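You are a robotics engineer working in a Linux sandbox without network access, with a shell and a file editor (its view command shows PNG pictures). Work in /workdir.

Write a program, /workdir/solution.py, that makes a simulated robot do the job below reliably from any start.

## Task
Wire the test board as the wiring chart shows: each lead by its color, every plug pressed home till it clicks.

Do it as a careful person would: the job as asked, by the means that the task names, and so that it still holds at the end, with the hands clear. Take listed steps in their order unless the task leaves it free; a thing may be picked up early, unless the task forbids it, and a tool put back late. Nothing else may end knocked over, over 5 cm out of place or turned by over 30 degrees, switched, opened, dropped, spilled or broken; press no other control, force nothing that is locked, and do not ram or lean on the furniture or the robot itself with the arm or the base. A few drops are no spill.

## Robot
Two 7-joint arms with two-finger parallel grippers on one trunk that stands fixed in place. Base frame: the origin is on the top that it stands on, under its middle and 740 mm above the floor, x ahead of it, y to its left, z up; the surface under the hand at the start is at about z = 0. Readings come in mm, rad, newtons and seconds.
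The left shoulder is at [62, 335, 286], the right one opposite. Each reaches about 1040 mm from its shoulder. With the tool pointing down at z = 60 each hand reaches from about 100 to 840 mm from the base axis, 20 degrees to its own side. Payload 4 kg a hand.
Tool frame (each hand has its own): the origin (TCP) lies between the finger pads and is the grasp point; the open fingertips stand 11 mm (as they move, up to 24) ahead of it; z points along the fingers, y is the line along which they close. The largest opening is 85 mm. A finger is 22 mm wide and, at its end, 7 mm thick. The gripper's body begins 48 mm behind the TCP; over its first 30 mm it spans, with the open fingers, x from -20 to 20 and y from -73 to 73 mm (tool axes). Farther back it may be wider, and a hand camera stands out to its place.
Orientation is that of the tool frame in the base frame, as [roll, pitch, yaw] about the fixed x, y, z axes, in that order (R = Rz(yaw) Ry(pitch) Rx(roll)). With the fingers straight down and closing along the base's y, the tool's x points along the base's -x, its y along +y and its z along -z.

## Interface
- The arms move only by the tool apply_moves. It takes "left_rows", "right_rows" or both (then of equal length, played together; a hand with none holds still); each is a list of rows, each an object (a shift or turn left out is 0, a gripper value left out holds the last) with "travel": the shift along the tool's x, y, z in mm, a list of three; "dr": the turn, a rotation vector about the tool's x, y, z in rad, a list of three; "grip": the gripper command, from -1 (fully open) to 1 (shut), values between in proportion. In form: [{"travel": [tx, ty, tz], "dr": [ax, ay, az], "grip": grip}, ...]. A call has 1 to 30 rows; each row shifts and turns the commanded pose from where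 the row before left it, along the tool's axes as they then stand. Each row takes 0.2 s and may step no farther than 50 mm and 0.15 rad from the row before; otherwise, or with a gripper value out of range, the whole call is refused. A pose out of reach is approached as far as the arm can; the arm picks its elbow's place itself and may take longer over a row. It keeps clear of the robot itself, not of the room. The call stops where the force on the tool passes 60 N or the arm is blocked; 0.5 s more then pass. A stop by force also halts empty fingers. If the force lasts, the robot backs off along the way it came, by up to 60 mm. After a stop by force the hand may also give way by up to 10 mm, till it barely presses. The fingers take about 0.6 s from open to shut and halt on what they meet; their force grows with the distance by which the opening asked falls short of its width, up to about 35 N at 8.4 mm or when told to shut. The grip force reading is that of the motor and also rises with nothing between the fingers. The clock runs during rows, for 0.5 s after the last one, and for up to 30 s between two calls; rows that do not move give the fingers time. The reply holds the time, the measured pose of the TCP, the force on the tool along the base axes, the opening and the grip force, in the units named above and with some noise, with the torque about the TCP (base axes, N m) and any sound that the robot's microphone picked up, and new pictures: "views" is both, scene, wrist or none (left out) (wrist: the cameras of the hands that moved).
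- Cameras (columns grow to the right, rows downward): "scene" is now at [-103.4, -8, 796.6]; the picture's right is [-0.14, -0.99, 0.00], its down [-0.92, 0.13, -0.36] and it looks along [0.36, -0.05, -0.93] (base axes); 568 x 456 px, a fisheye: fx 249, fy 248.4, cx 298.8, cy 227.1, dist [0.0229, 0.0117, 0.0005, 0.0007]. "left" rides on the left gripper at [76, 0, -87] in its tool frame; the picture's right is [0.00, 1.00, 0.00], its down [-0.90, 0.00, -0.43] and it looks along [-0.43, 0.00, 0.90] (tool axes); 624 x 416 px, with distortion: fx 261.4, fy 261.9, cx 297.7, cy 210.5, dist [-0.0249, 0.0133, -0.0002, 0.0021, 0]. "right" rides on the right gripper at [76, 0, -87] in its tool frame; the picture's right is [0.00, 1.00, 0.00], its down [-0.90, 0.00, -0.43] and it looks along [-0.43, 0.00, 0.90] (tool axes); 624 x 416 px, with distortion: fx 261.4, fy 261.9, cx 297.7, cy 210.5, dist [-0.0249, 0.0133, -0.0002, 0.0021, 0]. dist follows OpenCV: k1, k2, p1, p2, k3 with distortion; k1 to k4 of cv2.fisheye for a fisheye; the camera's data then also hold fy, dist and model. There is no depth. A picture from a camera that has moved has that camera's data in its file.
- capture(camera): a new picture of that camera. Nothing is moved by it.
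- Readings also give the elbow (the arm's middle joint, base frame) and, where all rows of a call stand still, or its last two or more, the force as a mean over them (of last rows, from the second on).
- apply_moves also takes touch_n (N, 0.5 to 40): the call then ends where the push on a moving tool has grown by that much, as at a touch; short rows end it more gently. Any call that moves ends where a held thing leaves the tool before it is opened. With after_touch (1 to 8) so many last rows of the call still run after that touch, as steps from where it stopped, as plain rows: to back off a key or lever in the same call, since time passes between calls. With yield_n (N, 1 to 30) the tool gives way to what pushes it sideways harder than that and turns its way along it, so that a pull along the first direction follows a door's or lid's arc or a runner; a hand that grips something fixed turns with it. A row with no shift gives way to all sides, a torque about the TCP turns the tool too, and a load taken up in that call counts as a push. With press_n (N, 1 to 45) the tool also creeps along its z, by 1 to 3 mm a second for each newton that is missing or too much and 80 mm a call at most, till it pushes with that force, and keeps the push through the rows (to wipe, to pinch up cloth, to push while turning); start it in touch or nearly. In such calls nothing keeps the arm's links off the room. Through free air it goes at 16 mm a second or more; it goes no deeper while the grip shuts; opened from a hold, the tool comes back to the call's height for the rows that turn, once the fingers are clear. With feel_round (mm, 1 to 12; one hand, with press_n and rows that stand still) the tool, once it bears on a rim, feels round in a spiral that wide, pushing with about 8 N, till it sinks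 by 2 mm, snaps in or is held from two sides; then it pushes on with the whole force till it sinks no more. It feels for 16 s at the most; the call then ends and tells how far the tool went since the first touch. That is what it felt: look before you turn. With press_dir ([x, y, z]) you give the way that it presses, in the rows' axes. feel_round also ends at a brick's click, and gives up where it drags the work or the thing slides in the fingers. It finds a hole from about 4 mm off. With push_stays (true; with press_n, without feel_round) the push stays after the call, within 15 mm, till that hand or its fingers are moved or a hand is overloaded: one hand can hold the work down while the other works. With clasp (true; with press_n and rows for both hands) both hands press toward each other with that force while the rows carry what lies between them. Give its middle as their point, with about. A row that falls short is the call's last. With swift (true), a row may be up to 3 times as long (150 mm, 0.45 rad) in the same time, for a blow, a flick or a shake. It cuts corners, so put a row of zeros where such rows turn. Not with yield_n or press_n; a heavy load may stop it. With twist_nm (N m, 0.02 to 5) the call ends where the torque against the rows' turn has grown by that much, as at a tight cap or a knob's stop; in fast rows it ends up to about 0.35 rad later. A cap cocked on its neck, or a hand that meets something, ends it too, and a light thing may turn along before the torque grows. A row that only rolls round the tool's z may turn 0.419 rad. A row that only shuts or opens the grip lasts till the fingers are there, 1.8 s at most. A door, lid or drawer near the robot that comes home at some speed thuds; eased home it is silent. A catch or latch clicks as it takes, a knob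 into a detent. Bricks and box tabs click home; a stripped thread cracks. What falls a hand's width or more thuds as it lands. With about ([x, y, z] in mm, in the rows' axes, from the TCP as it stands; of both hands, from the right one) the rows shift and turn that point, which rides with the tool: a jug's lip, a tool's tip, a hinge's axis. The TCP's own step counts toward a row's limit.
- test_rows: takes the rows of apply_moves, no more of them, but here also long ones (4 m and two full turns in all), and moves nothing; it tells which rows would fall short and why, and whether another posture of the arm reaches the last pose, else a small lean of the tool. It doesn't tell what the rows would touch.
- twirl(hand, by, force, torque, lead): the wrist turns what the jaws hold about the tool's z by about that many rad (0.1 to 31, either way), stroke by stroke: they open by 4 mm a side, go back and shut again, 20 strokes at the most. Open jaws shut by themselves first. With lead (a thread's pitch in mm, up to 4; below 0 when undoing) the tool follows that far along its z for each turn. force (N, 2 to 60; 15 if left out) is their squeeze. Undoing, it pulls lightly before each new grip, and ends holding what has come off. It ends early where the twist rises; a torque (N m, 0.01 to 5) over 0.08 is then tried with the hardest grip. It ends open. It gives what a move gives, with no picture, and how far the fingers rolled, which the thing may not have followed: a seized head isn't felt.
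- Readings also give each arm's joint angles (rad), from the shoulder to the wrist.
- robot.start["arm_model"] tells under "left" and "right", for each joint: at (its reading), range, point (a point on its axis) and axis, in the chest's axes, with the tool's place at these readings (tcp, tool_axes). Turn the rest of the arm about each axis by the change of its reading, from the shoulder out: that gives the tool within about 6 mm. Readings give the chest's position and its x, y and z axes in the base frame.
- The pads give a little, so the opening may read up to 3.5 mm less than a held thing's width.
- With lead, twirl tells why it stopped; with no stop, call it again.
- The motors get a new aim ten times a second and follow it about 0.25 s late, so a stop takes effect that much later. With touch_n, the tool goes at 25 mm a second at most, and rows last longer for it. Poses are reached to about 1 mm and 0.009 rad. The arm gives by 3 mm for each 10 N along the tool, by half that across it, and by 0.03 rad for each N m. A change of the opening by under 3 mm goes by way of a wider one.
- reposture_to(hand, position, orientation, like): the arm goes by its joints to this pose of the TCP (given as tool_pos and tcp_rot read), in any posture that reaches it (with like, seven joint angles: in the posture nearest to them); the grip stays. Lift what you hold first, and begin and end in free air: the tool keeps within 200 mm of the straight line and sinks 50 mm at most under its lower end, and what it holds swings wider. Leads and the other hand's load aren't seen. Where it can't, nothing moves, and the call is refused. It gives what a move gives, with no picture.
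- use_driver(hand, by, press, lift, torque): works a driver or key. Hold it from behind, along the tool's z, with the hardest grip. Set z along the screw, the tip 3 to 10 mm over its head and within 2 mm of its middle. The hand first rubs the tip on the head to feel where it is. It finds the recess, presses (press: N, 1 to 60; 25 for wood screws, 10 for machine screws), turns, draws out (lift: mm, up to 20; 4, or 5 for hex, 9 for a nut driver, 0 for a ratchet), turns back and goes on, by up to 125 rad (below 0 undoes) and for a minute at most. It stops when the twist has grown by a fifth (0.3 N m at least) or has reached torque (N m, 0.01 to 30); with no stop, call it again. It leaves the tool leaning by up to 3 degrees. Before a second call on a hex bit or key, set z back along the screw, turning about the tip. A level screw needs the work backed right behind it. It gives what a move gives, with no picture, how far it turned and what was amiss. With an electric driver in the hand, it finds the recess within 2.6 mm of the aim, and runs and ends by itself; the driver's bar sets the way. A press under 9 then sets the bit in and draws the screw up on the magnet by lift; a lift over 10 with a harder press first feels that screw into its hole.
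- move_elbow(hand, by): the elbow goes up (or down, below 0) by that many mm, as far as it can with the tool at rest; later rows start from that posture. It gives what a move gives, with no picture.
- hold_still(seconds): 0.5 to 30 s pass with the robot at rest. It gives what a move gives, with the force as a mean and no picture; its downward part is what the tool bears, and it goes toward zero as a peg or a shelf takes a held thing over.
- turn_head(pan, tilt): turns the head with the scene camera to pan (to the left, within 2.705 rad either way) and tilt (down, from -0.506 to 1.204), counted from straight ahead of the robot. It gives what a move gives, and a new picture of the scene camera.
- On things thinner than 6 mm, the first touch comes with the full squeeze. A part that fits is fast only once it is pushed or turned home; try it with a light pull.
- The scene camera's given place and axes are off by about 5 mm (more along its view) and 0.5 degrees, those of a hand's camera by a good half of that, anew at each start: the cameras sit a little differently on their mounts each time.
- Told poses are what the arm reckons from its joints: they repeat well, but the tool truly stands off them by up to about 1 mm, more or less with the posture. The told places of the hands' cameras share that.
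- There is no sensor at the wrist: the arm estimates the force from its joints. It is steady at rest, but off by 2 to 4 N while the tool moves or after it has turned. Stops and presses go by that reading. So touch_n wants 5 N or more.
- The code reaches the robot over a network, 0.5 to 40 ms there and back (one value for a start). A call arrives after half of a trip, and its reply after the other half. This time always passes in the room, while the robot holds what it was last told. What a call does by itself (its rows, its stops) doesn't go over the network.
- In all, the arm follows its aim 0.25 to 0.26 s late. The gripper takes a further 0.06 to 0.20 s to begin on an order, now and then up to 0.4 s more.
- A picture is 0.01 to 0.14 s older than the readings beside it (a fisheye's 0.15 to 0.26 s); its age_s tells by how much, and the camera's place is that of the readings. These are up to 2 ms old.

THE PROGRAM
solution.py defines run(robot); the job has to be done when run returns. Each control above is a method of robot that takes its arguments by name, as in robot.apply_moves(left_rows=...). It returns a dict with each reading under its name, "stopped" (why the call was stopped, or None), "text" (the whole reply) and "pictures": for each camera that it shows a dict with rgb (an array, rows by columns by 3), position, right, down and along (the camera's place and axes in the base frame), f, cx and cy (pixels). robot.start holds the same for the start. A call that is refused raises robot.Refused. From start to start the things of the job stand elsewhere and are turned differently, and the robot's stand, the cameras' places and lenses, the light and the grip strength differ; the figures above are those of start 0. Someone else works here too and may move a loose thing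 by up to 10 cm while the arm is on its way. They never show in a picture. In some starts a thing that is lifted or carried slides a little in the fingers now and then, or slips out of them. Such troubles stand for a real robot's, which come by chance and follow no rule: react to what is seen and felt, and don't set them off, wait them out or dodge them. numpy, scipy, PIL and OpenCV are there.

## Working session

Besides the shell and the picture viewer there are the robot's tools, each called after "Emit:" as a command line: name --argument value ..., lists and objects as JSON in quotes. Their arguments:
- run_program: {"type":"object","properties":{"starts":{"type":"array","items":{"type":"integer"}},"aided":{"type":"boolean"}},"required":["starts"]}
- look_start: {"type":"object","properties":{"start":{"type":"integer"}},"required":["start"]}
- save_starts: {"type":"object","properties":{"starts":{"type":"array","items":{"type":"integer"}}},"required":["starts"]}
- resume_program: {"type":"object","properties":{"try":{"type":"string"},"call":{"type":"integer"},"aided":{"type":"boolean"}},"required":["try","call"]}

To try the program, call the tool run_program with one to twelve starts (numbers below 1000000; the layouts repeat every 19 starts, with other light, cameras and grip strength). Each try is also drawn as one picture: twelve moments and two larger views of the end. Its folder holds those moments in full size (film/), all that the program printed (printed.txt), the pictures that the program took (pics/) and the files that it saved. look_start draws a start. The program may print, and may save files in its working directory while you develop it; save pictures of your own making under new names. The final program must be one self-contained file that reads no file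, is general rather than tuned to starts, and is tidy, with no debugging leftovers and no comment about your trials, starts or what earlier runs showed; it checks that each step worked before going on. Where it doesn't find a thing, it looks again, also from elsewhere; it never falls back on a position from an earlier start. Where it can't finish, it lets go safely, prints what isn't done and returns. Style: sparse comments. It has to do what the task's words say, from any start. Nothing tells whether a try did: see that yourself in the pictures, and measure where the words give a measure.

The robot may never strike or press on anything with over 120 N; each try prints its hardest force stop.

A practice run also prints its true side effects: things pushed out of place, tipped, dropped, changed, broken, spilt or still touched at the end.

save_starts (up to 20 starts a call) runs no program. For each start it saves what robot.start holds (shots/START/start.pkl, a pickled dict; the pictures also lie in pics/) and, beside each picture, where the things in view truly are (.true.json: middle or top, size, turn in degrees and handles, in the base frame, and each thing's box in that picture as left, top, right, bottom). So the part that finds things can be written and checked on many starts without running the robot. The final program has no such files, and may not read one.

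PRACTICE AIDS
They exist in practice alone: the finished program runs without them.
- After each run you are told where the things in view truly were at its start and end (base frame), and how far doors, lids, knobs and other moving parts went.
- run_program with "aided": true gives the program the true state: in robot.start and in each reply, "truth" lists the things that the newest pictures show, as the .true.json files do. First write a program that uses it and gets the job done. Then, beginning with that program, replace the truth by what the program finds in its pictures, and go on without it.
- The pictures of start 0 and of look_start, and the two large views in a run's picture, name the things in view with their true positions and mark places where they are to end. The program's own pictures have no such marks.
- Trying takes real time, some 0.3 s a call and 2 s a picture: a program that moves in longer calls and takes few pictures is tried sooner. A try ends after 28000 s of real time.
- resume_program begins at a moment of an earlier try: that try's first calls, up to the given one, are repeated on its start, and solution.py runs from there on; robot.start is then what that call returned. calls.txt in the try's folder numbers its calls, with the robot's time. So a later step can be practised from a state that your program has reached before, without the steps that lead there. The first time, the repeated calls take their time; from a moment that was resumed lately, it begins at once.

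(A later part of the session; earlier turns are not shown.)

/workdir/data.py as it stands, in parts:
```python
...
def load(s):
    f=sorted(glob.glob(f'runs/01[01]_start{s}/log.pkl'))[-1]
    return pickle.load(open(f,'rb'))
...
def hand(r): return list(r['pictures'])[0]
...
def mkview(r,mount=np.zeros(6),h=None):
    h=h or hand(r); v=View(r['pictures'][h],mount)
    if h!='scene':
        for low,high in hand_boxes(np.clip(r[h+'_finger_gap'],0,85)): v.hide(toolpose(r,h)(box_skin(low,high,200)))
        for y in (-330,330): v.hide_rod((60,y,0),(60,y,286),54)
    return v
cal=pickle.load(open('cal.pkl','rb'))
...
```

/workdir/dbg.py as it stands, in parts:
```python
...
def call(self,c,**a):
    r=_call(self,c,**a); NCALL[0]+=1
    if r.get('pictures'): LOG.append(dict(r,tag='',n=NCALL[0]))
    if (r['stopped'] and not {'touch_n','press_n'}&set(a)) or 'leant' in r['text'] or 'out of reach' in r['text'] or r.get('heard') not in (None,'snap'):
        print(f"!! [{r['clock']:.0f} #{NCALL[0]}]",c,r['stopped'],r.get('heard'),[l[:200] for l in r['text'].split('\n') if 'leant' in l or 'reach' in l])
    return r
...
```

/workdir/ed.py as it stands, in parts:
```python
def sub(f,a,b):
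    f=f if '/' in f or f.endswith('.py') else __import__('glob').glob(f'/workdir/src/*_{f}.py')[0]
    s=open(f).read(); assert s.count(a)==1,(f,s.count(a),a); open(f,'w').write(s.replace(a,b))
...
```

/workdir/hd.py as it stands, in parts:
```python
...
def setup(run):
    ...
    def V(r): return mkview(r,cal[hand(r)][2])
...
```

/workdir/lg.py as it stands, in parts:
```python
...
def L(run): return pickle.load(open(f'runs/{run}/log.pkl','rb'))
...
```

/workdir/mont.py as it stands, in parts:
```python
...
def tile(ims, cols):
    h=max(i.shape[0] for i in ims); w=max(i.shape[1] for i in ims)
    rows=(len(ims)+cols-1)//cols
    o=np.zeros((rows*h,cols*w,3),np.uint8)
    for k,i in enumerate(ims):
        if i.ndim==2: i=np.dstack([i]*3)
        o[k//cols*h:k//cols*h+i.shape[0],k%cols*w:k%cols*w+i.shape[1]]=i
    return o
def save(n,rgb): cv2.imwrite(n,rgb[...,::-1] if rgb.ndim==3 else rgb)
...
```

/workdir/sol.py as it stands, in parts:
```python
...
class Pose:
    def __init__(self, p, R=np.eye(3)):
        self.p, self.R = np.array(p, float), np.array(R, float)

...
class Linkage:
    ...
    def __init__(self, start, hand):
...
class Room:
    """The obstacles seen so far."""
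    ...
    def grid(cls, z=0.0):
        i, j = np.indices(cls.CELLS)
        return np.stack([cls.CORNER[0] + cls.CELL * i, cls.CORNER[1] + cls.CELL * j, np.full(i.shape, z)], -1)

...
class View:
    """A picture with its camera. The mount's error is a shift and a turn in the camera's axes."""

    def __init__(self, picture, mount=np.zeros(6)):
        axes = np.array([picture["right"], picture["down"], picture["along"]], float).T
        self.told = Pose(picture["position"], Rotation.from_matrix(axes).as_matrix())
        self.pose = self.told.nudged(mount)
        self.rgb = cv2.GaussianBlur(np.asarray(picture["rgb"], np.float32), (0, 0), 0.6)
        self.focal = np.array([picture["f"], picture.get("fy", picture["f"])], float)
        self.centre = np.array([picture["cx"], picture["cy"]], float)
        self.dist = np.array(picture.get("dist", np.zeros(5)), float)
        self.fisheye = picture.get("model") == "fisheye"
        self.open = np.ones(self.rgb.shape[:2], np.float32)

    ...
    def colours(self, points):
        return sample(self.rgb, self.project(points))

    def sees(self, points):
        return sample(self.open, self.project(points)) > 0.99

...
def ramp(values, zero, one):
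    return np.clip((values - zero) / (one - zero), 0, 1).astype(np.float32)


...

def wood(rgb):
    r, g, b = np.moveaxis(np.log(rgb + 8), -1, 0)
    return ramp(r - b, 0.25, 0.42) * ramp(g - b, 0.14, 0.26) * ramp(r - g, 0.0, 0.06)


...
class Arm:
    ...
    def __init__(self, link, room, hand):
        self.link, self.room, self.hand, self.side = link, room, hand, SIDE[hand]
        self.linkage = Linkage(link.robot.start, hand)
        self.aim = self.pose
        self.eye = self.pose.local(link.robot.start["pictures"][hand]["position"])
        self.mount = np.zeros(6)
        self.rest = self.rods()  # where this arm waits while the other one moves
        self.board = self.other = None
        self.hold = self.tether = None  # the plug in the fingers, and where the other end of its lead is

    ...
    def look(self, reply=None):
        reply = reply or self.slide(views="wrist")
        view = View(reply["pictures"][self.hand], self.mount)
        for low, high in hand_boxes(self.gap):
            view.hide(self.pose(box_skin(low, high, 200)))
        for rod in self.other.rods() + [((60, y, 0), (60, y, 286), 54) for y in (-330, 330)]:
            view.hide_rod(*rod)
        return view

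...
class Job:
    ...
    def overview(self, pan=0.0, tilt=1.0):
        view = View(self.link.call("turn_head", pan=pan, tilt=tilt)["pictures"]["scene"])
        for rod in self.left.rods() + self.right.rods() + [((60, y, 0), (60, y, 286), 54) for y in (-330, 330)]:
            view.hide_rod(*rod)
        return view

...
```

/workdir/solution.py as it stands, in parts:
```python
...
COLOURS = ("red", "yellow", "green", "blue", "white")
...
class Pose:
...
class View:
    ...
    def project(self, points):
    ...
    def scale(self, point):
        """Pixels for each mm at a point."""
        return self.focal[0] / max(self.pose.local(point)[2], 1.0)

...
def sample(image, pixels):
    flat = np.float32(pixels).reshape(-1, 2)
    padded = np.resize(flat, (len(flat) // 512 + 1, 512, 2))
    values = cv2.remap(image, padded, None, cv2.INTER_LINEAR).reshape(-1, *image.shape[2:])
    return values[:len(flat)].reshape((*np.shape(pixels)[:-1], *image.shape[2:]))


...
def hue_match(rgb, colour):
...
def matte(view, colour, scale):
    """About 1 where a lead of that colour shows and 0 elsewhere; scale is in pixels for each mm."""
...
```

```bash
cd /workdir && sed -n 290,530p src/g_job.py; cat dbg.py; cat t20.py; cat hd.py; cat data.py
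```

```text
        for arc, back, cost in stations(arm, hold) if onward else ():
            before, after = (self.room.above(pose.shifted(back), 75) for pose in (arc[0], arc[-1]))
            options, costs = arm.postures(before, arc[0], arc[-1], after)
            if len(options):
                costs = costs + chain(arm, options, onward)
                detour = norm(arm.pose.p - arc[0].p) + norm(arc[0].p - self.room.socket(name))
                cost += detour / 120 + (arm.effort(arm.q, options) + costs).min()
                plans.append((cost, arc, back, before, after, (options, costs)))
        if not plans:
            raise Trouble(f"the plug can't be stood upright for {name}")
        _, arc, back, before, after, postures = min(plans, key=lambda plan: plan[0])
        arm.travel(before, postures, tethered=True)
        debug("station", self, arm, arc[0])
        arm.reach(arc[0].shifted(back + 25 * Z))
        arm.reach(arc[0].shifted(back), step=5, touch_n=10)
        arm.reach(arc[0], gap=arm.gap - 3.3, wait=2)
        arm.slide(*arc[1:])
        arm.hold = hold.straightened()
        for _ in range(2):
            lag = (arm.pose(arm.hold.tip) - arc[-1](arm.hold.tip)) @ unit(back)
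            debug("pivot", self, arm, lag)
            if 1.2 < lag < 9:
                arm.slide(arm.aim.shifted(-0.9 * lag * unit(back)), step=1)
        arm.slide(gap=0, wait=2)
        arm.reach(arc[-1].shifted(back), after, step=12)
        self.check_hold(arm)

    def hover(self, arm, name, hold, yaws=None):
        """Goes above a socket and gives the hand's yaw there."""
        ways = insertions(arm, name, hold, yaws)
        if not ways:
            raise Trouble(f"the {arm.hand} hand can't get at {name}")
        yaw, *postures = min(ways, key=lambda way: chain(arm, arm.q, [way]))
        home = hold.upright_at(arm.board(SOCKETS[name]) - 2 * hold.prong[0] * Z, yaw)
        arm.travel(self.room.above(home, SOCKET_HOVER), postures, tethered=bool(arm.hold))
        return yaw

    def insert(self, arm, name, aside):
        """Tries once to press the held plug home. Coming in low from aside pushes a stray cable off the socket."""
        socket, depth = arm.board(SOCKETS[name]), 2 * arm.hold.prong[0]
        yaw, hover = self.hover(arm, name, arm.hold), arm.aim
        self.check_hold(arm)
        if abs(arm.hold.slant) < Hold.ASKEW + 6:
            shifts = [arm.board.R @ aside * sign for sign in (1, -1)]
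            shift = next((s for s in shifts if arm.leeway(arm.hold.upright_at(socket + s, yaw), 16) > 2), np.zeros(3))
            arm.reach(arm.hold.upright_at(socket + shift + 16 * Z, yaw), step=20)
            self.check_hold(arm, 1.0)
            if shift.any():
                arm.slide(*(arm.hold.upright_at(socket + share * shift + 2 * Z, yaw) for share in (1, -0.3)), step=3, touch_n=8)
            arm.reach(arm.hold.upright_at(socket + (3 if shift.any() else 7) * Z, yaw))
            self.seats[name] = yaw, arm.hold.wide
            if self.press(arm, arm.hold.upright_at(socket - depth * Z, yaw)):
                return True
            arm.rise(hover.p[2])
            self.check_hold(arm, 0.2)
        return False

    def press(self, arm, home):
        """Pushes the plug down, feeling for the socket and rocking it if need be. True once it has clicked."""
        def clicked():
            return self.link.heard("snap") > clicks

        def entered():
            return -6 < arm.pose.p[2] - home.p[2] < 2 * hold.prong[0] - 3.5 and norm((arm.pose.p - home.p)[:2]) < 9

        clicks, hold = self.link.heard("snap"), arm.hold
        push = {"press_n": 20, "press_dir": (-Z @ home.R).tolist()}
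        debug("push", self, arm, home, arm.slide(home.shifted(-3 * Z), step=2.5, touch_n=7))
        if not clicked() and entered():
            debug("push", self, arm, home, arm.slide(wait=4, **push))
        if not clicked() and arm.pose.p[2] > home.p[2] - 3:
            debug("push", self, arm, home, arm.slide(wait=4, feel_round=4, **push))
        for angle in (4, -8, 12, -16, 8):
            if not clicked() and entered():
                tip, R = arm.aim(hold.tip), arm.aim.R @ turn(Y, angle)
                debug("push", self, arm, home, arm.slide(Pose(tip - R @ hold.tip, R), step=0.5, **push))
        if clicked():
            debug("push", self, arm, home, arm.slide(wait=2, **push))
        return clicked()

    def seat(self, arm, name):
        colour, socket = arm.hold.colour, self.room.socket(name) * (1, 1, 0)
        for attempt, aside in enumerate((0 * X, 14 * X, 0 * X, 16 * Y)):
            if attempt == 2:
                arm.hold = arm.hold.swivelled(max(arm.hold.slant, 40))
            for _ in range(3):
                if arm.hold.slant > Hold.ASKEW:
                    self.straighten(arm, name)
            if self.insert(arm, name, aside):
                self.room.seated[name], self.streak[colour] = colour, 0
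                self.sightings[colour] = [socket + unit(p - socket) * min(norm(p - socket), 210) for p in self.sightings[colour][:1]]
                self.let_go(arm)
                debug("seated", self, arm)
                return
        raise Trouble(f"the plug didn't click into {name}")

    def draw_out(self, name):
        """Takes up a plug that stands in its socket."""
        colour, socket, (yaw, wide) = self.room.seated.pop(name), self.room.socket(name), self.seats[name]
        hold, yaws = Hold(colour, np.array([-7.0, 0, 21]), Hold.STRAIGHT, wide), [yaw, yaw + 180]
        self.left.tether = self.right.tether = socket + 200 * turn(Z, yaw)[:, 0]
        try:
            arm = self.arm_for(socket)
            arm = arm if insertions(arm, name, hold, yaws) else arm.other
            arm.other.park()
            arm.slide(gap=24)
            tool = hold.upright_at(arm.board(SOCKETS[name]) + (1 - 2 * hold.prong[0]) * Z, self.hover(arm, name, hold, yaws))
            arm.reach(tool.shifted(30 * Z))
            arm.lower(tool, 5)
            if not self.grip(arm, tool, hold):
                raise Trouble(f"the fingers didn't close on the plug in {name}")
        except Trouble:
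            self.room.seated[name] = colour
            raise
        self.proud.discard(name)
        arm.rise(self.room.above(tool, SOCKET_HOVER).p[2])
        self.check_hold(arm)
        return arm

    def lay_out(self, arm, name):
        """Lifts a held lead and lets its other end down on open table near a socket."""
        spots, space = open_spots(self.room)
        merit = np.minimum(space, 150) - abs(norm(spots - self.room.socket(name)) - 240)
        for spot in spots[np.argsort(-merit)[:60:3]]:
            low = Pose(spot + 110 * Z, leaning(heading(spot - self.room.socket(name)), 0))
            postures = arm.postures(low.shifted(230 * Z), low)
            if len(postures[0]) and arm.hand_clearance(low, 16) > 15:
                arm.rise(340)
                arm.travel(low.shifted(230 * Z), postures)
                arm.reach(low, step=15)
                arm.tether, self.sightings[arm.hold.colour] = spot, [spot]
                self.check_hold(arm)
                return

    def review(self):
        """Looks which sockets hold their plugs, and holds that against the clicks and pops heard."""
        def surplus():
            return len(seated) - len(self.proud) - self.link.heard("snap") + self.link.heard("pop")

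        seated, views, heights = self.room.seated, [], {}
        arm = min(self.arms, key=lambda arm: norm(arm.pose.p - self.room.board.p))
        arm.other.park()
        for y in (80, 0, -80):
            with suppress(Trouble):
                views.append(arm.look_at(self.room.board((0, y * arm.side, 50)), 250, views))
        for colour, names in self.wiring.items() if views[1:] else ():
            mattes = [matte(view, colour, view.scale(self.room.board.p)) for view in views]
            for name in self.seats.keys() & names:
                score, heights[name] = standing_plug(views, mattes, colour, arm.board, name)
                debug("review", self, name, score, heights[name])
                if name in seated and score < (0.22 if surplus() > 0 or name in self.proud else 0.1):
                    del seated[name]
                    self.proud.discard(name)
                elif name not in seated and score > 0.35:
                    seated[name] = colour
                    self.proud.add(name)
        highest = sorted(heights.keys() & seated.keys() - self.proud, key=lambda name: -heights[name])
        self.proud.update(name for name in highest[:max(surplus(), 0)] if heights[name] > 3)

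    def unfinished(self, colour):
        return [name for name in self.wiring[colour] if name in self.proud or name not in self.room.seated]

    def advance(self, colour):
        """Does the next plug of a lead."""
        standing = sorted((name for name in self.wiring[colour] if name in self.room.seated), key=self.proud.__contains__)
        if standing and (standing[-1] in self.proud or self.streak[colour] > 2):
            name = standing[-1]
            self.setbacks[colour] += 1
            self.streak[colour] = 0
            arm = self.draw_out(name)
            if len(standing) == 1:
                self.lay_out(arm, name)
        else:
            ends = self.locate(colour)
            overlying = set().union(*(end.overlying() for end in ends)) - self.above[colour]
            self.above[colour] |= overlying
            debug("over", self, colour, overlying)
            if any(self.unfinished(other) for other in overlying):
                return
            arm, name = self.pick(colour, ends)
        self.seat(arm, name)

    def recover(self, colour):
        for arm in self.arms:
            with suppress(Trouble, Slip):
                if arm.hold:
                    arm.slide(gap=0, wait=2)
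                    arm.rise(self.room.above(arm.aim, 0).p[2])
                    axes = leaning(heading(-arm.aim.R[:, 0]), min(90 - arm.hold.slant, 45))
                    self.lay_down(arm, colour, arm.hold.pose, axes)
            with suppress(Trouble):
                if arm.hold or arm.gap < 30 or self.room.headroom(arm.pose.p) < 40:
                    self.sightings[colour].insert(0, arm.pose.p * (1, 1, 0))
                    self.let_go(arm)

    def wire(self):
        def urgency(colour):
            row = sum(SOCKETS[name][0] for name in self.wiring[colour])
            buried = any(other in pending and colour not in self.above[other] for other in self.above[colour])
            return self.setbacks[colour] // 3 + len(self.unfinished(colour)) + 2 * buried, colour != ROUND_LEAD, -row

        reviewed = False
        for _ in range(80):
            pending = [colour for colour in self.wiring if self.unfinished(colour) and self.setbacks[colour] < 12]
            if not pending and reviewed:
                return
            doubtful = not pending
            if pending:
                colour, pops = min(pending, key=urgency), self.link.heard("pop")
                try:
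                    self.advance(colour)
                except (Trouble, Slip) as trouble:
                    print(f"The {colour} lead: {trouble}.")
                    self.setbacks[colour] += 1
                    self.streak[colour] += 1
                    self.recover(colour)
                    doubtful = isinstance(trouble, Slip)
                doubtful |= self.link.heard("pop") > pops
            reviewed = doubtful
            if doubtful:
                self.review()


def run(robot):
    job = Job(robot)
    try:
        job.survey()
        job.wire()
    except Trouble as trouble:
        print(f"Stopped: {trouble}.")
    for arm in job.arms:
        with suppress(Trouble):
            arm.park()
    missing = [f"{colour} plug in {name}" for colour in job.wiring for name in job.unfinished(colour)]
    if missing or not job.wiring:
        print("Not done:", ", ".join(missing) or "no lead is wired")
    else:
        print("All leads are wired as the chart shows.")
    debug("end", job)


import pickle,time,traceback
np.set_printoptions(precision=1,suppress=True,linewidth=200)
LOG=[]
def _truth(job,colour,near):
    c=[t for t in job.link.readings.get('truth',[]) if t['name']==colour+' plug']
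    return min(c,key=lambda t:norm(near-t['centre'])) if c else None
def debug(what,job,*a):
    if what=='follow': return print('(%s %.2f)'%a,end='')
    if what=='over' and not a[1]: return
    T=f"[{job.link.readings['clock']:.0f} #{NCALL[0]}]"
    def tag(**k): LOG[-1].update(tag=what,seated=dict(job.room.seated),**k)
    if what=='survey':
        print(T,job.wiring,[(x.board.p,x.mount) for x in job.arms]); print({c:np.round(v).tolist() for c,v in job.sightings.items()})
        tag(cal={x.hand:(x.board.p,x.board.R,x.mount) for x in job.arms},chart=(job.room.chart.p,job.room.chart.R),tall=job.room.tall,low=job.room.low)
    elif what=='inspect':
        arm,colour,plugs=a; tag(colour=colour,plugs=[(s,p.p,p.R) for s,p in plugs])
        print(T,'inspect',arm.hand[0],colour,[f'{s:.2f} {p.p} h{heading(-p.R[:,0]):.0f} {p.R[2]}' for s,p in plugs])
    elif what=='plans':
        print(T,' plans',[f'{name} {arm.hand[0]} {p[0]:.1f} {p[1]} {p[2]} cr{l.crowding(grasp(l.plug,None,*p[1])[0],(p[2]+5,18)):.1f}/{len(l.cable)}' for _,p,l,arm,name in a[0]])
    elif what=='review':
        tag(); print(T,'review %s %.2f %.1f'%a)
    elif what=='hover':
        arm,colour,p,s=a; t=_truth(job,colour,p.p); tag(colour=colour,plugs=[(s,p.p,p.R)])
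        print(T,f' hover {s:.2f} {p.p} h{heading(-p.R[:,0]):.0f} {p.R[2]}',t and (t['centre'],t['yaw']+90,t['tilt']))
    elif what=='held':
        arm=a[0]; h=arm.hold
        t=_truth(job,h.colour,arm.pose.p); P=arm.pose@h.pose
        tag(hold=(h.colour,h.middle,h.slant,h.wide))
        print(T,f' held gap {arm.gap:.1f} {h.middle} {h.slant:.1f} tilt {np.degrees(np.arccos(-P.R[2,0])):.0f}',*a[1:],'true' if t else '',*((arm.pose.local(t['centre']),t['tilt'],t['yaw']) if t else ()))
    elif what=='station':
        arm,P=a; print(T,' station',arm.board.local(P.p),round(heading(-P.R[:,0])),f'w{arm.winding(P):.1f}')
    elif what=='pivot':
        arm,r=a; print('   ',arm.reading('wrist_force'),arm.reading('grip_force'),f'lag {r:.1f}',end='')
    elif what=='push':
        arm,home,r=a; print(T,'  push',(arm.pose(arm.hold.tip)-home(arm.hold.tip))@turn(Z,heading(home.R[:,0])),arm.reading('wrist_force'),r.get('heard'),(r['stopped'] or '').split(':')[-1][:30])
    elif what=='seated':
        a[0].look(); tag(); print(T,'SEATED',list(job.room.seated.items())[-1])
    elif what=='end':
        job.overview(); tag(); print(T,'END',len(job.room.seated),'cpu',round(time.process_time()),job.link.sounds.split())
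    else: print(T,what,*a)
NCALL=[0]
_call=Link.call
def call(self,c,**a):
    r=_call(self,c,**a); NCALL[0]+=1
    if r.get('pictures'): LOG.append(dict(r,tag='',n=NCALL[0]))
    if (r['stopped'] and not {'touch_n','press_n'}&set(a)) or 'leant' in r['text'] or 'out of reach' in r['text'] or r.get('heard') not in (None,'snap'):
        print(f"!! [{r['clock']:.0f} #{NCALL[0]}]",c,r['stopped'],r.get('heard'),[l[:200] for l in r['text'].split('\n') if 'leant' in l or 'reach' in l])
    return r
Link.call=call
_run=run
def run(robot):
    try: _run(robot)
    except Exception: traceback.print_exc(file=__import__('sys').stdout)
    pickle.dump((dict(robot.start),LOG),open('log.pkl','wb'))
    print(' '*2000)
from hd import *
import glob
rows=[];ims=[]
for f in sorted(glob.glob('shots/*/start.pkl'),key=lambda f:int(f.split('/')[1])):
    st=pickle.load(open(f,'rb')); s=int(f.split('/')[1])
    for h,p in st['pictures'].items():
        v=View(p); G=Room.grid()[::2,::2].reshape(-1,3); G=G[(G[:,0]>80)&(G[:,0]<520)&(abs(G[:,1]+50)<480)]
        v.rgb=np.float32(p['rgb'])
        c=v.colours(G[v.sees(G)]); c=c[c.min(1)>0.6*np.median(c)]; L_=np.log(c+1); ch=np.c_[L_[:,0]-L_[:,1],L_[:,2]-L_[:,1]]
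        m=np.median(ch[ch[:,0]-ch[:,1]<=np.percentile(ch[:,0]-ch[:,1],60)],0)
        g=v.rgb.mean(2); sm=cv2.GaussianBlur(g,(0,0),2); d=abs(g-sm); ok=(sm>.7*np.median(c))&(sm<250)
        g1=cv2.GaussianBlur(g,(0,0),.5); gr=lambda a:np.hypot(cv2.Sobel(a,cv2.CV_32F,1,0,ksize=1),cv2.Sobel(a,cv2.CV_32F,0,1,ksize=1))
        rows.append((s,h,100*(m[0]-m[1]),50*(m[0]+m[1]),np.median(c[:,1]),np.percentile(d[ok],35)*10,100*np.percentile(gr(g1),99.5)/np.percentile(gr(sm),99.5),np.percentile(g[150:400,150:450],2),p['rgb']))
pick=[]
for R in ([r for r in rows if r[1]!='scene'],[r for r in rows if r[1]=='scene']):
    a=np.array([r[2:8] for r in R]); print(np.percentile(a,[0,2,25,50,75,98,100],axis=0).T.round())
    z=(a-np.median(a,0))/(1.48*np.median(abs(a-np.median(a,0)),0))
    for r,zz in zip(R,z):
        if abs(zz).max()>float(sys.argv[1]): print(r[:2],np.round(r[2:8]),abs(zz).argmax()); pick.append(r)
for r in pick:
    im=cv2.resize(np.uint8(r[-1]),(312,208),interpolation=cv2.INTER_AREA); cv2.putText(im,f'{r[0]} {r[1]}',(3,15),0,.5,(255,0,255),1); ims.append(im)
save('v/a.png',tile(ims,6))
from lg import *
from data import mkview,toolpose,hand
from sol import *
np.set_printoptions(precision=1,suppress=True,linewidth=200)
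def calof(log): return [r for r in log if 'cal' in r][0]['cal']
def tplug(r,c,near):
    c=[t for t in r.get('truth',[]) if t['name']==c+' plug']
    return min(c,key=lambda t:norm(np.array(t['centre'])-near)) if c else None
def helds(runs):
    for run in runs:
        st,log=L(run); cal=calof(log)
        for r in log:
            if r['tag']=='held':
                h=hand(r); T=toolpose(r,h); t=tplug(r,r['hold'][0],T.p)
                if t is None or norm(T.local(t['centre']))>45: continue
                lean=np.degrees(np.arctan2(T.R[2,0],-T.R[2,2]))
                yield run,r,mkview(r,cal[h][2]),T,T.local(t['centre']),t['tilt'],lean
import os
def setup(run):
    st,log=L(run); e=[r for r in log if 'cal' in r][0]; cal=e['cal']
    if run.startswith('012'):
        f=f'v/cal_{run}.pkl'
        if not os.path.exists(f):
            for h in SIDE:
                rs=[r for r in log if hand(r)==h][4:8]
                b,m,_=calibrate([mkview(r) for r in rs],[toolpose(r,h) for r in rs],rs[0][h+'_finger_gap'],Pose(*cal[h][:2]).shifted((0,0,-cal[h][0][2]))); cal[h]=(b.p,b.R,m)
            pickle.dump(cal,open(f,'wb'))
        e['cal']=cal=pickle.load(open(f,'rb'))
    class Rb: start=st
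    job=Job(Rb); room=job.room
    for a in job.arms: a.board=Pose(*cal[a.hand][:2]); a.mount=cal[a.hand][2]
    room.board=job.left.board.toward(job.right.board,.5); room.chart=Pose(*e['chart']); room.wall=room.chart.p[0]+CHART_FOOT; room.tall,room.low=e['tall'],e['low']
    job.wiring=dict(red=('BATTERY','POWER'),yellow=('LEFT MOTOR','PORT 2'),green=('RIGHT MOTOR','PORT 3'),blue=('INTAKE MOTOR','PORT 5'),white=('BUMP SWITCH','PORT 8'))
    def V(r): return mkview(r,cal[hand(r)][2])
    return job,log,V
def at(job,log,n):
    r=[r for r in log if r['n']<=n][-1]; job.link.readings.update(r)
    s=[x for x in log if x['n']<=n and 'seated' in x]; job.room.seated=dict(s[-1]['seated'])
    for a in job.arms: a.aim=a.pose
    return r
import pickle,glob,numpy as np,cv2
from mont import tile,save
def load(s):
    f=sorted(glob.glob(f'runs/01[01]_start{s}/log.pkl'))[-1]
    return pickle.load(open(f,'rb'))
STARTS=[1,2,3,4,5,6,7,8,9,10,12,14]
def pic(r): return list(r['pictures'].values())[0]
def hand(r): return list(r['pictures'])[0]
from sol import *
np.set_printoptions(precision=2,suppress=True,linewidth=170)
def toolpose(r,h): return Pose(r[h+'_tool_pos'],Rotation.from_euler('xyz',r[h+'_tcp_rot']).as_matrix())
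def mkview(r,mount=np.zeros(6),h=None):
    h=h or hand(r); v=View(r['pictures'][h],mount)
    if h!='scene':
        for low,high in hand_boxes(np.clip(r[h+'_finger_gap'],0,85)): v.hide(toolpose(r,h)(box_skin(low,high,200)))
        for y in (-330,330): v.hide_rod((60,y,0),(60,y,286),54)
    return v
cal=pickle.load(open('cal.pkl','rb'))
def truthplugs(st,log):
    P={}
    for r in [st]+log:
        for t in r.get('truth',[]):
            if 'plug' in t['name'] and not any(k[0]==t['name'] and norm(np.array(k[1])-t['centre'])<8 for k in P): P[(t['name'],tuple(t['centre']))]=t
    return [(k[0].split()[0],Pose(t['centre'],turn(Z,t['yaw']-90))) for k,t in P.items()]
def truthchart(st):
    t=[t for t in st['truth'] if t['name']=='wiring chart'][0]
    return Pose(t['centre'][:2]+[0],turn(Z,t['yaw']+90))@Pose((-96.5,0,0))
```

```bash
cd /workdir && cat src/b_kin.py; cat lg.py ed.py sm.sh build.sh cr.py; ls shots/60 shots/60/pics; ls runs | tr '\n' ' '
```

```text
# ---------------------------------------------------------------- arms and obstacles

class Linkage:
    """Kinematics of one arm, for many postures at once. Joint angles are in rad."""

    def __init__(self, start, hand):
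        model = start["arm_model"][hand]
        chest = Pose(start["chest position"], np.array(start["chest axes"]).T)
        self.side = SIDE[hand]
        self.low, self.high = np.array(model["range"]).T
        self.points = chest(model["point"] + [model["tcp"]])
        self.axes = unit(np.array(model["axis"]) @ chest.R.T)
        self.tool = Rotation.from_matrix(chest.R @ np.array(model["tool_axes"]).T).as_matrix()
        self.points, self.axes, self.tool = (a[0] for a in self.forward(-np.array([model["at"]])))
        self.shoulder = np.r_[self.points[0, :2], self.points[1, 2]]
        self.upper, self.fore, self.hand = np.diff(self.points[[1, 3, 5, 7], 2])
        self.signs = np.sign(self.axes[:, 1] + self.axes[:, 2])

    def forward(self, q):
        R = np.broadcast_to(np.eye(3), (len(q), 3, 3))
        points, axes = [np.broadcast_to(self.points[0], (len(q), 3))], []
        for j in range(7):
            axes.append(R @ self.axes[j])
            R = R @ spin(q[:, j, None] * self.axes[j])
            points.append(points[-1] + R @ (self.points[j + 1] - self.points[j]))
        return np.stack(points, 1), np.stack(axes, 1), R @ self.tool

    def pose(self, q):
        points, _, R = self.forward(np.array([q], float))
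        return Pose(points[0, 7], R[0])

    def postures(self, pose, swivels):
        """Joint angles for a pose, with the elbow swung outward from the top by each swivel, and which of them exist."""
        reach = pose.p - self.hand * pose.R[:, 2] - self.shoulder
        far, along = norm(reach), unit(reach)
        if not 245 < far < self.upper + self.fore - 8:
            return np.zeros((len(swivels), 7)), np.zeros(len(swivels), bool)
        ahead = (self.upper ** 2 - self.fore ** 2 + far ** 2) / (2 * far)
        out = turn(along, -self.side * np.asarray(swivels, float)) @ unit(Z - along[2] * along)
        elbow = ahead * along + np.sqrt(self.upper ** 2 - ahead ** 2) * out

        def aim(frame, direction):
            d = np.einsum("nij,ni->nj", frame, np.broadcast_to(direction, elbow.shape))
            a, b = np.arctan2(d[:, 1], d[:, 0]), np.arccos(np.clip(d[:, 2], -1, 1))
            return [a, b], frame @ turn(Z, np.degrees(a)) @ turn(Y, np.degrees(b))

        q, frame = [], np.broadcast_to(np.eye(3), (len(swivels), 3, 3))
        for direction in (unit(elbow), unit(reach - elbow), pose.R[:, 2]):
            pair, frame = aim(frame, direction)
            q += pair
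        rest = frame.transpose(0, 2, 1) @ pose.R @ self.tool.T
        q = np.stack(q + [np.arctan2(rest[:, 1, 0], rest[:, 0, 0])], 1) * self.signs
        for _ in range(4):
            points, axes, R = self.forward(q)
            miss = np.c_[(pose.p - points[:, 7]) / 300, rotvec(pose.R @ R.transpose(0, 2, 1))]
            J = np.concatenate([np.cross(axes, points[:, 7:] - points[:, :7]) / 300, axes], 2)
            q = q + (J @ np.linalg.solve(J.transpose(0, 2, 1) @ J + 1e-4 * np.eye(6), miss[..., None]))[..., 0]
        q = (q + np.pi) % (2 * np.pi) - np.pi
        return q, norm(miss) < 0.003

    def slack(self, q):
        return np.minimum(q - self.low, self.high - q).min(-1)

    def spheres(self, q):
        """Centres along the upper arm, the forearm and the wrist."""
        points = self.forward(q)[0]
        share = np.linspace(0, 1, 7)[1:, None]
        return np.concatenate([points[:, None, a] + share * (points[:, None, b] - points[:, None, a])
                               for a, b in ((1, 3), (3, 5))], 1)


def box_distance(points, pose, half):
    d = np.abs(pose.local(points)) - half
    return norm(np.maximum(d, 0)) + np.minimum(d.max(-1), 0)


def rod_distance(points, a, b):
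    a, b = np.asarray(a, float), np.asarray(b, float)
    share = np.clip((points - a) @ (b - a) / ((b - a) @ (b - a)), 0, 1)
    return norm(points - a - share[..., None] * (b - a))


def box_skin(low, high, step):
    grid = np.stack(np.meshgrid(*[np.linspace(a, b, int(np.ceil((b - a) / step)) + 1) for a, b in zip(low, high)]), -1)
    grid = grid.reshape(-1, 3)
    return grid[((grid == low) | (grid == high)).any(1)]


def finger_reach(gap):
    return np.sqrt(57.0 ** 2 - (gap / 2 - 5) ** 2) - 32.7


def hand_boxes(gap):
    """Opposite corners of the fingertips (the first two boxes), the linkage and the housing, in the tool frame."""
    tip, half = finger_reach(gap), gap / 2
    one = np.array([[[-11, half, tip - 24], [11, half + 8, tip]],
                    [[-11, half, tip - 38], [11, half + 14, tip - 24]],
                    [[-14, half - gap / 8, tip - 62], [14, half + 32, tip - 38]],
                    [[-20, 0, -98], [20, max(66, half + 32), min(tip - 62, -44)]]], float)
    both = np.stack([one, np.sort(one * [1, -1, 1], axis=1)], 1).reshape(-1, 2, 3)
    return np.r_[both, [[[-55, -22, -123], [-30, 22, -81]]]]


def finger_points(gap):
    return np.concatenate([box_skin(*box, 4) for box in hand_boxes(gap)[:2]])


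def hand_spheres(gap):
    """The hand behind its fingertips, the cameras and the wrist, as centres and radii in the tool frame."""
    skin = np.concatenate([box_skin(*box, 16) for box in hand_boxes(gap)[2:]])
    balls = [(0, 0, z, 46) for z in range(-130, -290, -26)] + [(0, 0, -309, 64), (82, 0, -99, 24), (55, 0, -113, 8)]
    balls = np.array(balls + [(52, y, z, 28) for y in (-28, 0, 28) for z in (-165, -190)], float)
    return np.r_[skin, balls[:, :3]], np.r_[np.zeros(len(skin)), balls[:, 3]]


def housing_distance(points):
    return np.min([box_distance(points, Pose((*middle, 0)), (size[0] / 2, size[1] / 2, top))
                   for middle, size, top in HOUSINGS], 0)


def trunk_distance(points):
    return np.min([rod_distance(points, (-5, 0, 100), (-110, 0, 790)) - 26, norm(points - (-110, 0, 810)) - 80,
                   box_distance(points, Pose((-25, 0, 95)), (108, 30, 12)),
                   rod_distance(points, (0, 0, -20), (0, 0, 20)) - 66]
                  + [rod_distance(points, (60, y, 0), (60, y, 286)) - 55 for y in (-330, 330)], 0)


class Room:
    """The obstacles seen so far."""
    TALL, LOW = 265.0, 40.0
    CELL, CORNER, CELLS = 4.0, np.array([-100.0, -900.0]), (250, 450)

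    def __init__(self):
        self.board = self.chart = None
        self.wall = np.inf
        self.tall = self.low = np.full(self.CELLS, 1e3)
        self.seated = {}

    @classmethod
    def grid(cls, z=0.0):
        i, j = np.indices(cls.CELLS)
        return np.stack([cls.CORNER[0] + cls.CELL * i, cls.CORNER[1] + cls.CELL * j, np.full(i.shape, z)], -1)

    @classmethod
    def plan_distance(cls, plan, height, points):
        where = np.moveaxis((points[..., :2] - cls.CORNER) / cls.CELL, -1, 0)
        aside, above = ndimage.map_coordinates(plan, where, order=1, mode="nearest"), points[..., 2] - height
        return np.where((aside > 0) & (above > 0), np.hypot(aside, above), np.maximum(aside, above))

    def clutter_distance(self, points):
        return self.plan_distance(self.low, self.LOW, points)

    def socket(self, name):
        return self.board(SOCKETS[name])

    def board_distance(self, points):
        local = self.board.local(points)
        return np.minimum(housing_distance(local), box_distance(points, self.board, BOARD_SIZE * (0.5, 0.5, 1)))

    def chart_distance(self, points):
        local = self.chart.local(points)
        x, y, z = np.moveaxis(local, -1, 0)
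        return np.max([abs(y) - CHART_SIZE[0] / 2, -local @ turn(Y, CHART_LEAN)[:, 0], z - self.TALL, x - CHART_FOOT], 0)

    def distance(self, points):
        """To the nearest thing that stands on the table or behind it."""
        near = [self.wall - points[..., 0]]
        if self.board is None or self.chart is None:
            return np.minimum(near[0], points[..., 2] - self.TALL)
        near += [self.board_distance(points), self.chart_distance(points) - 4, self.plan_distance(self.tall, self.TALL, points)]
        for name in self.seated:
            near.append(box_distance(points, Pose(self.socket(name), self.board.R), (BODY[2], BODY[1], 2 * BODY[0])))
            near.append(rod_distance(points, self.socket(name), self.socket(name) + 38 * Z) - 3)
        return np.min(near, 0)

    def ceiling(self, points):
        """The height up to which leads may lie or arch at these places."""
        heights = [np.full(points.shape[:-1], 45.0)]
        if self.board is not None:
            heights.append(70 - np.maximum(self.board_distance(points * (1, 1, 0)), 0))
        for name in self.seated:
            heights.append(np.interp(norm((points - self.socket(name))[..., :2]), (110, 240), (135, 45)))
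        return np.max(heights, 0)

    def headroom(self, points):
        return points[..., 2] - self.ceiling(points)

    def above(self, pose, rise):
        """A pose over this one at which the hand and a held plug are clear of the leads."""
        return pose.shifted(max(rise, 46 - self.headroom(pose.p)) * Z)
import pickle,sys,cv2,numpy as np
from mont import tile,save
def L(run): return pickle.load(open(f'runs/{run}/log.pkl','rb'))
def show(out,items,cols=3,scale=1.0):
    ims=[]
    for r in items:
        for h,p in r['pictures'].items():
            im=cv2.resize(np.ascontiguousarray(p['rgb']).astype(np.uint8),None,fx=scale,fy=scale,interpolation=cv2.INTER_CUBIC)
            cv2.putText(im,f"{r['n']} {r['tag']} {h}",(5,20),0,.6,(255,0,255),2); ims.append(im)
    save('v/'+out+'.png',tile(ims,cols))
if __name__=='__main__':
    out,scale,cols=sys.argv[1],float(sys.argv[2]),int(sys.argv[3]); items=[]
    for a in sys.argv[4:]:
        run,sel=a.split(':'); st,log=L(run)
        for s in sel.split(','):
            if '-' in s: lo,hi=map(int,s.split('-')); items+=[r for r in log if lo<=r['n']<=hi]
            else: items+=[r for r in log if r['tag']==s or str(r['n'])==s]
    show(out,items,cols,scale); print([(r['n'],r['tag']) for r in items])
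def sub(f,a,b):
    f=f if '/' in f or f.endswith('.py') else __import__('glob').glob(f'/workdir/src/*_{f}.py')[0]
    s=open(f).read(); assert s.count(a)==1,(f,s.count(a),a); open(f,'w').write(s.replace(a,b))
def span(f,a,b,new):
    f=f if '/' in f or f.endswith('.py') else __import__('glob').glob(f'/workdir/src/*_{f}.py')[0]
    s=open(f).read(); i=s.index(a); j=s.index(b,i) if b else len(s); open(f,'w').write(s[:i]+new+s[j:])
#!/bin/bash
p=$1; shift
for s in "$@"; do echo "== $s"; ./pr2.sh ${p}_start$s | grep -v ' held \| push \|station\| hover \|inspect\| plans \|REVIEW\|^{\|PORT 2.), \|All leads\|END\|had to be moved' | sed 's/^([^)]*)//; s/^\[[0-9]* #/[#/; s/\([0-9]\)\.[0-9]* /\1 /g; s/\.0\([],]\)/\1/g; s/np.float64//g' | awk '/SEATED/{gsub(/[^A-Za-z0-9 ]/,""); printf "%s%s ", substr($3,1,2), ($3=="PORT"?$4:""); next} / tow /{printf "%s ", $0; next} /pinched/{printf "pinched %s ", $NF; next} {print}' | uniq -c | sed 's/^ *1 //' | cut -c1-200 | head -${N:-40}; echo; done
#!/bin/sh
cd /workdir; cat src/*.py > sol.py; cat sol.py $@ > solution.py
from hd import *
# cr.py cols half_mm RUN:x,y,z:n,n ...
ims=[]; half=float(sys.argv[2])
for a in sys.argv[3:]:
    run,p,ns=a.split(':'); job,log,V=setup(run); p=np.array(p.split(','),float)
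    for r in log:
        if not any(int(s.split('-')[0])<=r['n']<=int(s.split('-')[-1]) for s in ns.split(',')): continue
        v=V(r); px=v.project(p); S=130/(half*v.scale(p))
        im=cv2.warpAffine(np.uint8(r['pictures'][hand(r)]['rgb']),np.array([[S,0,130-S*px[0]],[0,S,130-S*px[1]]]),(260,260),flags=cv2.INTER_CUBIC)
        cv2.putText(im,f"{run[9:]} {r['n']}",(3,15),0,.5,(255,0,255),1); ims.append(im)
save('v/a.png',tile(ims,int(sys.argv[1])))
shots/60:
pics
start.pkl

shots/60/pics:
000_left.json
000_left.png
000_left.true.json
000_right.json
000_right.png
000_right.true.json
000_scene.json
000_scene.png
000_scene.true.json
002_start0 003_start0 004_start0 005_start0 006_start0 007_start0 008_start0 009_start10 009_start6 010_start1 010_start10 010_start2 010_start6 011_start12 011_start14 011_start3 011_start4 011_start5 011_start7 011_start8 011_start9 012_start0 012_start3 012_start8 013_start0 013_start10 013_start14 013_start3 013_start4 013_start6 013_start8 013_start9 014_start0 014_start1 014_start14 014_start3 014_start4 014_start6 014_start8 014_start9 015_start14 016_start4 017_start0 017_start11 017_start13 017_start15 017_start16 017_start17 017_start18 017_start21 017_start24 017_start26 017_start4 017_start9 018_start19 018_start20 018_start22 018_start23 018_start25 018_start27 018_start28 018_start29 018_start31 018_start33 018_start44 018_start45 026_start20 
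```

```bash
cd /workdir && ls -la runs/026_start20 | head; cp -r src v/src018 && python3 - <<'E'
from ed import *
sub('cam','''    def __init__(self, picture, mount=np.zeros(6)):''','''    def __init__(self, picture, gains=np.ones(3), mount=np.zeros(6)):''')
sub('cam','''        self.rgb = cv2.GaussianBlur(np.asarray(picture["rgb"], np.float32), (0, 0), 0.6)
''','''        raw = np.asarray(picture["rgb"], np.float32)
        rgb = raw * np.float32(gains)
        rgb += ramp(raw, 240, 253) * (rgb.max(2, keepdims=True) - rgb)  # a clipped channel is at least as bright as the others
        self.rgb = cv2.GaussianBlur(np.minimum(rgb, 255), (0, 0), 0.6)
''')
sub('cam','''def wood(rgb):''','''def white_balance(picture):
    """Gains for a camera's channels that make the table look grey."""
    view, spots = View(picture), Room.grid()[::2, ::2].reshape(-1, 3)
    rgb = view.colours(spots[(abs(spots[:, :2] - (300, -50)) < (220, 480)).all(1) & view.sees(spots)])
    shades = np.log(rgb[rgb.mean(1) > 0.6 * np.median(rgb)] + 1)
    warmth = shades[:, 0] - shades[:, 2]
    shades = shades[warmth <= np.percentile(warmth, 60)]
    table = np.exp(np.median(shades[:, 1]) + np.clip(np.median(shades - shades[:, 1:2], 0), -0.3, 0.3))
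    return max(table.min(), 110) / table


def wood(rgb):''')
sub('arm','''        self.mount = np.zeros(6)
''','''        self.gains, self.mount = white_balance(link.robot.start["pictures"][hand]), np.zeros(6)
''')
sub('arm','''View(reply["pictures"][self.hand], self.mount)''','''View(reply["pictures"][self.hand], self.gains, self.mount)''')
sub('job','''        view = View(self.link.call("turn_head", pan=pan, tilt=tilt)["pictures"]["scene"])
''','''        picture = self.link.call("turn_head", pan=pan, tilt=tilt)["pictures"]["scene"]
        view = View(picture, white_balance(picture))
''')
sub('data.py','''def mkview(r,mount=np.zeros(6),h=None):
    h=h or hand(r); v=View(r['pictures'][h],mount)''','''def mkview(r,mount=np.zeros(6),h=None,gains=np.ones(3)):
    h=h or hand(r); v=View(r['pictures'][h],gains,mount)''')
sub('hd.py','''    def V(r): return mkview(r,cal[hand(r)][2])''','''    def V(r,wb=True): return mkview(r,cal[hand(r)][2],gains=getattr(job,hand(r)).gains if wb else np.ones(3))''')
E
./build.sh dbg.py
cat > t22.py <<'E'
from hd import *
import glob
rows=[];ims=[]
for f in sorted(glob.glob('shots/*/start.pkl'),key=lambda f:int(f.split('/')[1])):
    st=pickle.load(open(f,'rb')); s=int(f.split('/')[1])
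    for h,p in st['pictures'].items():
        g=white_balance(p); rows.append((s,h,g,p))
for r in ('017_start4','018_start27','018_start29'):
    st,log=L(r)
    for h,p in st['pictures'].items(): rows.append((int(r[9:]),h,white_balance(p),p))
G=np.array([r[2] for r in rows]); print(np.percentile(G*100,[0,2,50,98,100],axis=0))
for s,h,g,p in sorted(rows,key=lambda r:-np.ptp(np.log(r[2])))[:6]+sorted(rows,key=lambda r:-r[2].max())[:3]:
    print(s,h,(100*g).round())
    for im in (p['rgb'],View(p,g).rgb):
        im=cv2.resize(np.uint8(im),(312,208),interpolation=cv2.INTER_AREA); cv2.putText(im,f'{s} {h}',(3,15),0,.5,(255,0,255),1); ims.append(im)
save('v/a.png',tile(ims,6))
E
python3 t22.py
```

```text
total 1140
drwxr-xr-x  4 agent agent    4096 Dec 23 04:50 .
drwxr-xr-x 69 agent agent    4096 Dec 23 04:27 ..
-rw-r--r--  1 agent agent   13598 Jan  1  1970 calls.txt
drwxr-xr-x  2 agent agent    4096 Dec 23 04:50 film
-rw-r--r--  1 agent agent 1124604 Jan  1  1970 film.png
drwxr-xr-x  2 agent agent    4096 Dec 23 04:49 pics
-rw-r--r--  1 agent agent     520 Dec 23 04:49 printed.txt
-rw-r--r--  1 agent agent     389 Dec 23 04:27 solution.py
[[ 82.8  83.1  76.3]
 [ 89.5  91.1  87.2]
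 [100.   97.  100. ]
 [126.  120.2 123.2]
 [145.7 138.  139.5]]
27 right [137. 103.  87.]
94 left [100.  83.  76.]
4 left [ 92. 105. 118.]
4 left [ 92. 105. 118.]
91 left [ 83.  87. 100.]
78 scene [108.  97.  90.]
177 scene [146. 134. 127.]
87 scene [144. 138. 139.]
142 scene [128. 130. 140.]
```

View /workdir/v/a.png

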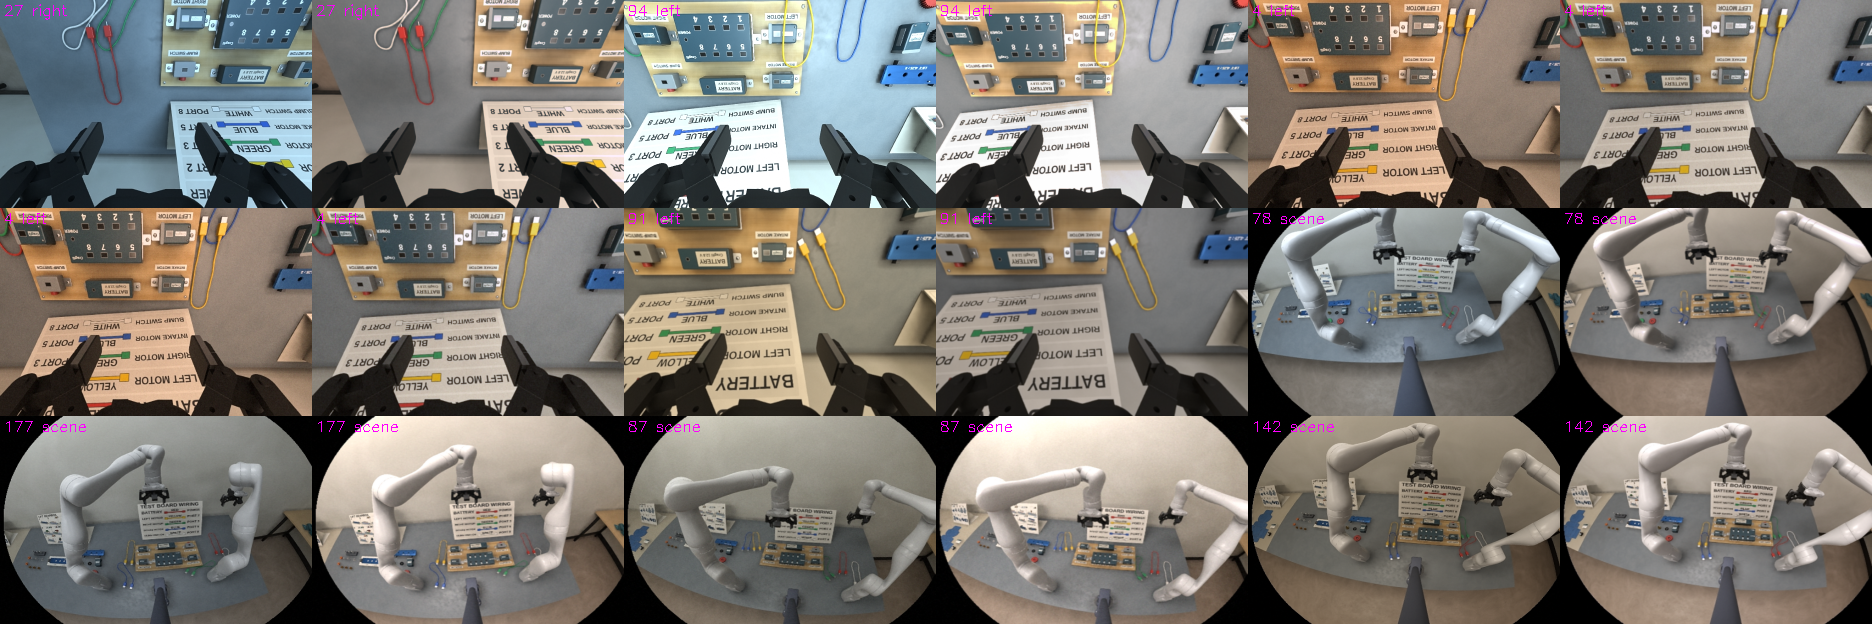

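```bash
cd /workdir && cat runs/026_start20/solution.py; cat runs/026_start20/printed.txt; cat > t23.py <<'E'
from hd import *
import glob
R={c:[] for c in COLOURS}
for d in sorted(glob.glob('runs/01[78]_*')):
    run=d[5:]; job,log,V=setup(run); vals={c:[] for c in COLOURS}
    for r in log:
        if r['tag'] in('inspect',) and r['plugs'] and r['plugs'][0][0]>.7:
            c=r['colour']; P=Pose(*r['plugs'][0][1:]); row=[]
            for wb in (0,1):
                v=V(r,wb); p=P.p+7*Z
                row.append(hue_match(v.colours(p),c) if c!='white' else sample(matte(v,c,v.scale(p)),v.project(p)))
            vals[c].append(row)
    print(run,{c:(100*np.median(v,0)).round().astype(int).tolist() for c,v in vals.items() if v})
E
python3 t23.py
```

```text
import numpy as np
def run(robot):
    for h in ('left','right'): print({k:v for k,v in robot.start.items() if k.startswith(h) and 'joint' not in k and 'elbow' not in k})
    h=min(('left','right'),key=lambda h:robot.start[h+'_tool_pos'][2])
    robot.capture(camera=h)
    r=robot.apply_moves(**{h+'_rows':[{'grip':1},{},{}]},views='wrist'); print(r[h+'_finger_gap'],r[h+'_wrist_force'])
{'left_tool_pos': [324.1, 118.3, 78.9], 'left_tcp_rot': [-3.14, 0.122, 0.007], 'left_wrist_force': [-0.2, 0.5, 4.4], 'left_mean force': [-0.61, 0.02, 4.64], 'left_moment': [-0.08, -0.14, 0.03], 'left_finger_gap': 17.6, 'left_grip_force': 9.4}
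{'right_tool_pos': [199.7, -630.0, 320.3], 'right_tcp_rot': [-3.14, -0.004, 0.96], 'right_wrist_force': [-1.3, 1.9, -1.9], 'right_mean force': [-1.43, 2.04, -1.91], 'right_moment': [-0.07, 0.06, -0.05], 'right_finger_gap': 31.9, 'right_grip_force': 0.0}
16.0 [-0.5, -1.2, 4.4]
017_start0 {'red': [97, 103], 'yellow': [105, 85], 'green': [152, 147], 'blue': [97, 116], 'white': [119, 119]}
017_start11 {'red': [147, 149], 'yellow': [96, 101], 'green': [106, 115], 'blue': [124, 116], 'white': [105, 100]}
017_start13 {'red': [137, 143], 'yellow': [122, 113], 'green': [109, 101], 'blue': [93, 117], 'white': [121, 121]}
017_start15 {'red': [146, 152], 'yellow': [88, 85], 'green': [124, 115], 'blue': [97, 103], 'white': [112, 112]}
017_start16 {'red': [149, 151], 'yellow': [148, 147], 'green': [110, 113], 'blue': [105, 106], 'white': [130, 130]}
017_start17 {'red': [159, 157], 'yellow': [153, 144], 'green': [128, 124], 'blue': [109, 110], 'white': [120, 119]}
017_start18 {'red': [148, 161], 'yellow': [137, 128], 'green': [148, 142], 'blue': [109, 122], 'white': [130, 130]}
017_start21 {'red': [133, 136], 'yellow': [102, 99], 'green': [146, 143], 'blue': [114, 119], 'white': [123, 124]}
017_start24 {'red': [150, 153], 'yellow': [107, 107], 'green': [135, 136], 'blue': [117, 115], 'white': [120, 120]}
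017_start26 {'red': [120, 131], 'yellow': [138, 120], 'green': [114, 102], 'blue': [102, 117], 'white': [127, 127]}
017_start4 {'red': [134, 145], 'yellow': [177, 202], 'green': [137, 124], 'blue': [102, 118], 'white': [118, 118]}
017_start9 {'red': [107, 111], 'yellow': [125, 114], 'green': [148, 133], 'blue': [108, 114], 'white': [120, 120]}
018_start19 {'red': [98, 112], 'yellow': [109, 93], 'green': [144, 136], 'blue': [102, 122], 'white': [120, 119]}
018_start20 {'red': [129, 137], 'yellow': [138, 129], 'green': [135, 128], 'blue': [107, 122], 'white': [130, 130]}
018_start22 {'red': [155, 159], 'yellow': [100, 91], 'green': [123, 122], 'blue': [107, 116], 'white': [118, 118]}
018_start23 {'red': [146, 149], 'yellow': [170, 174], 'green': [117, 119], 'blue': [118, 121], 'white': [130, 130]}
018_start25 {'red': [101, 102], 'yellow': [141, 135], 'green': [139, 137], 'blue': [111, 114], 'white': [120, 120]}
018_start27 {'red': [132, 163], 'yellow': [135, 116], 'blue': [118, 116]}
018_start28 {'red': [104, 117], 'yellow': [143, 119], 'green': [105, 111], 'blue': [100, 113], 'white': [113, 117]}Traceback (most recent call last):
  File "/workdir/t23.py", line 5, in <module>
    run=d[5:]; job,log,V=setup(run); vals={c:[] for c in COLOURS}
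                         ~~~~~^^^^^
  File "/workdir/hd.py", line 20, in setup
    st,log=L(run); e=[r for r in log if 'cal' in r][0]; cal=e['cal']
                     ~~~~~~~~~~~~~~~~~~~~~~~~~~~~~~^^^
IndexError: list index out of range
```

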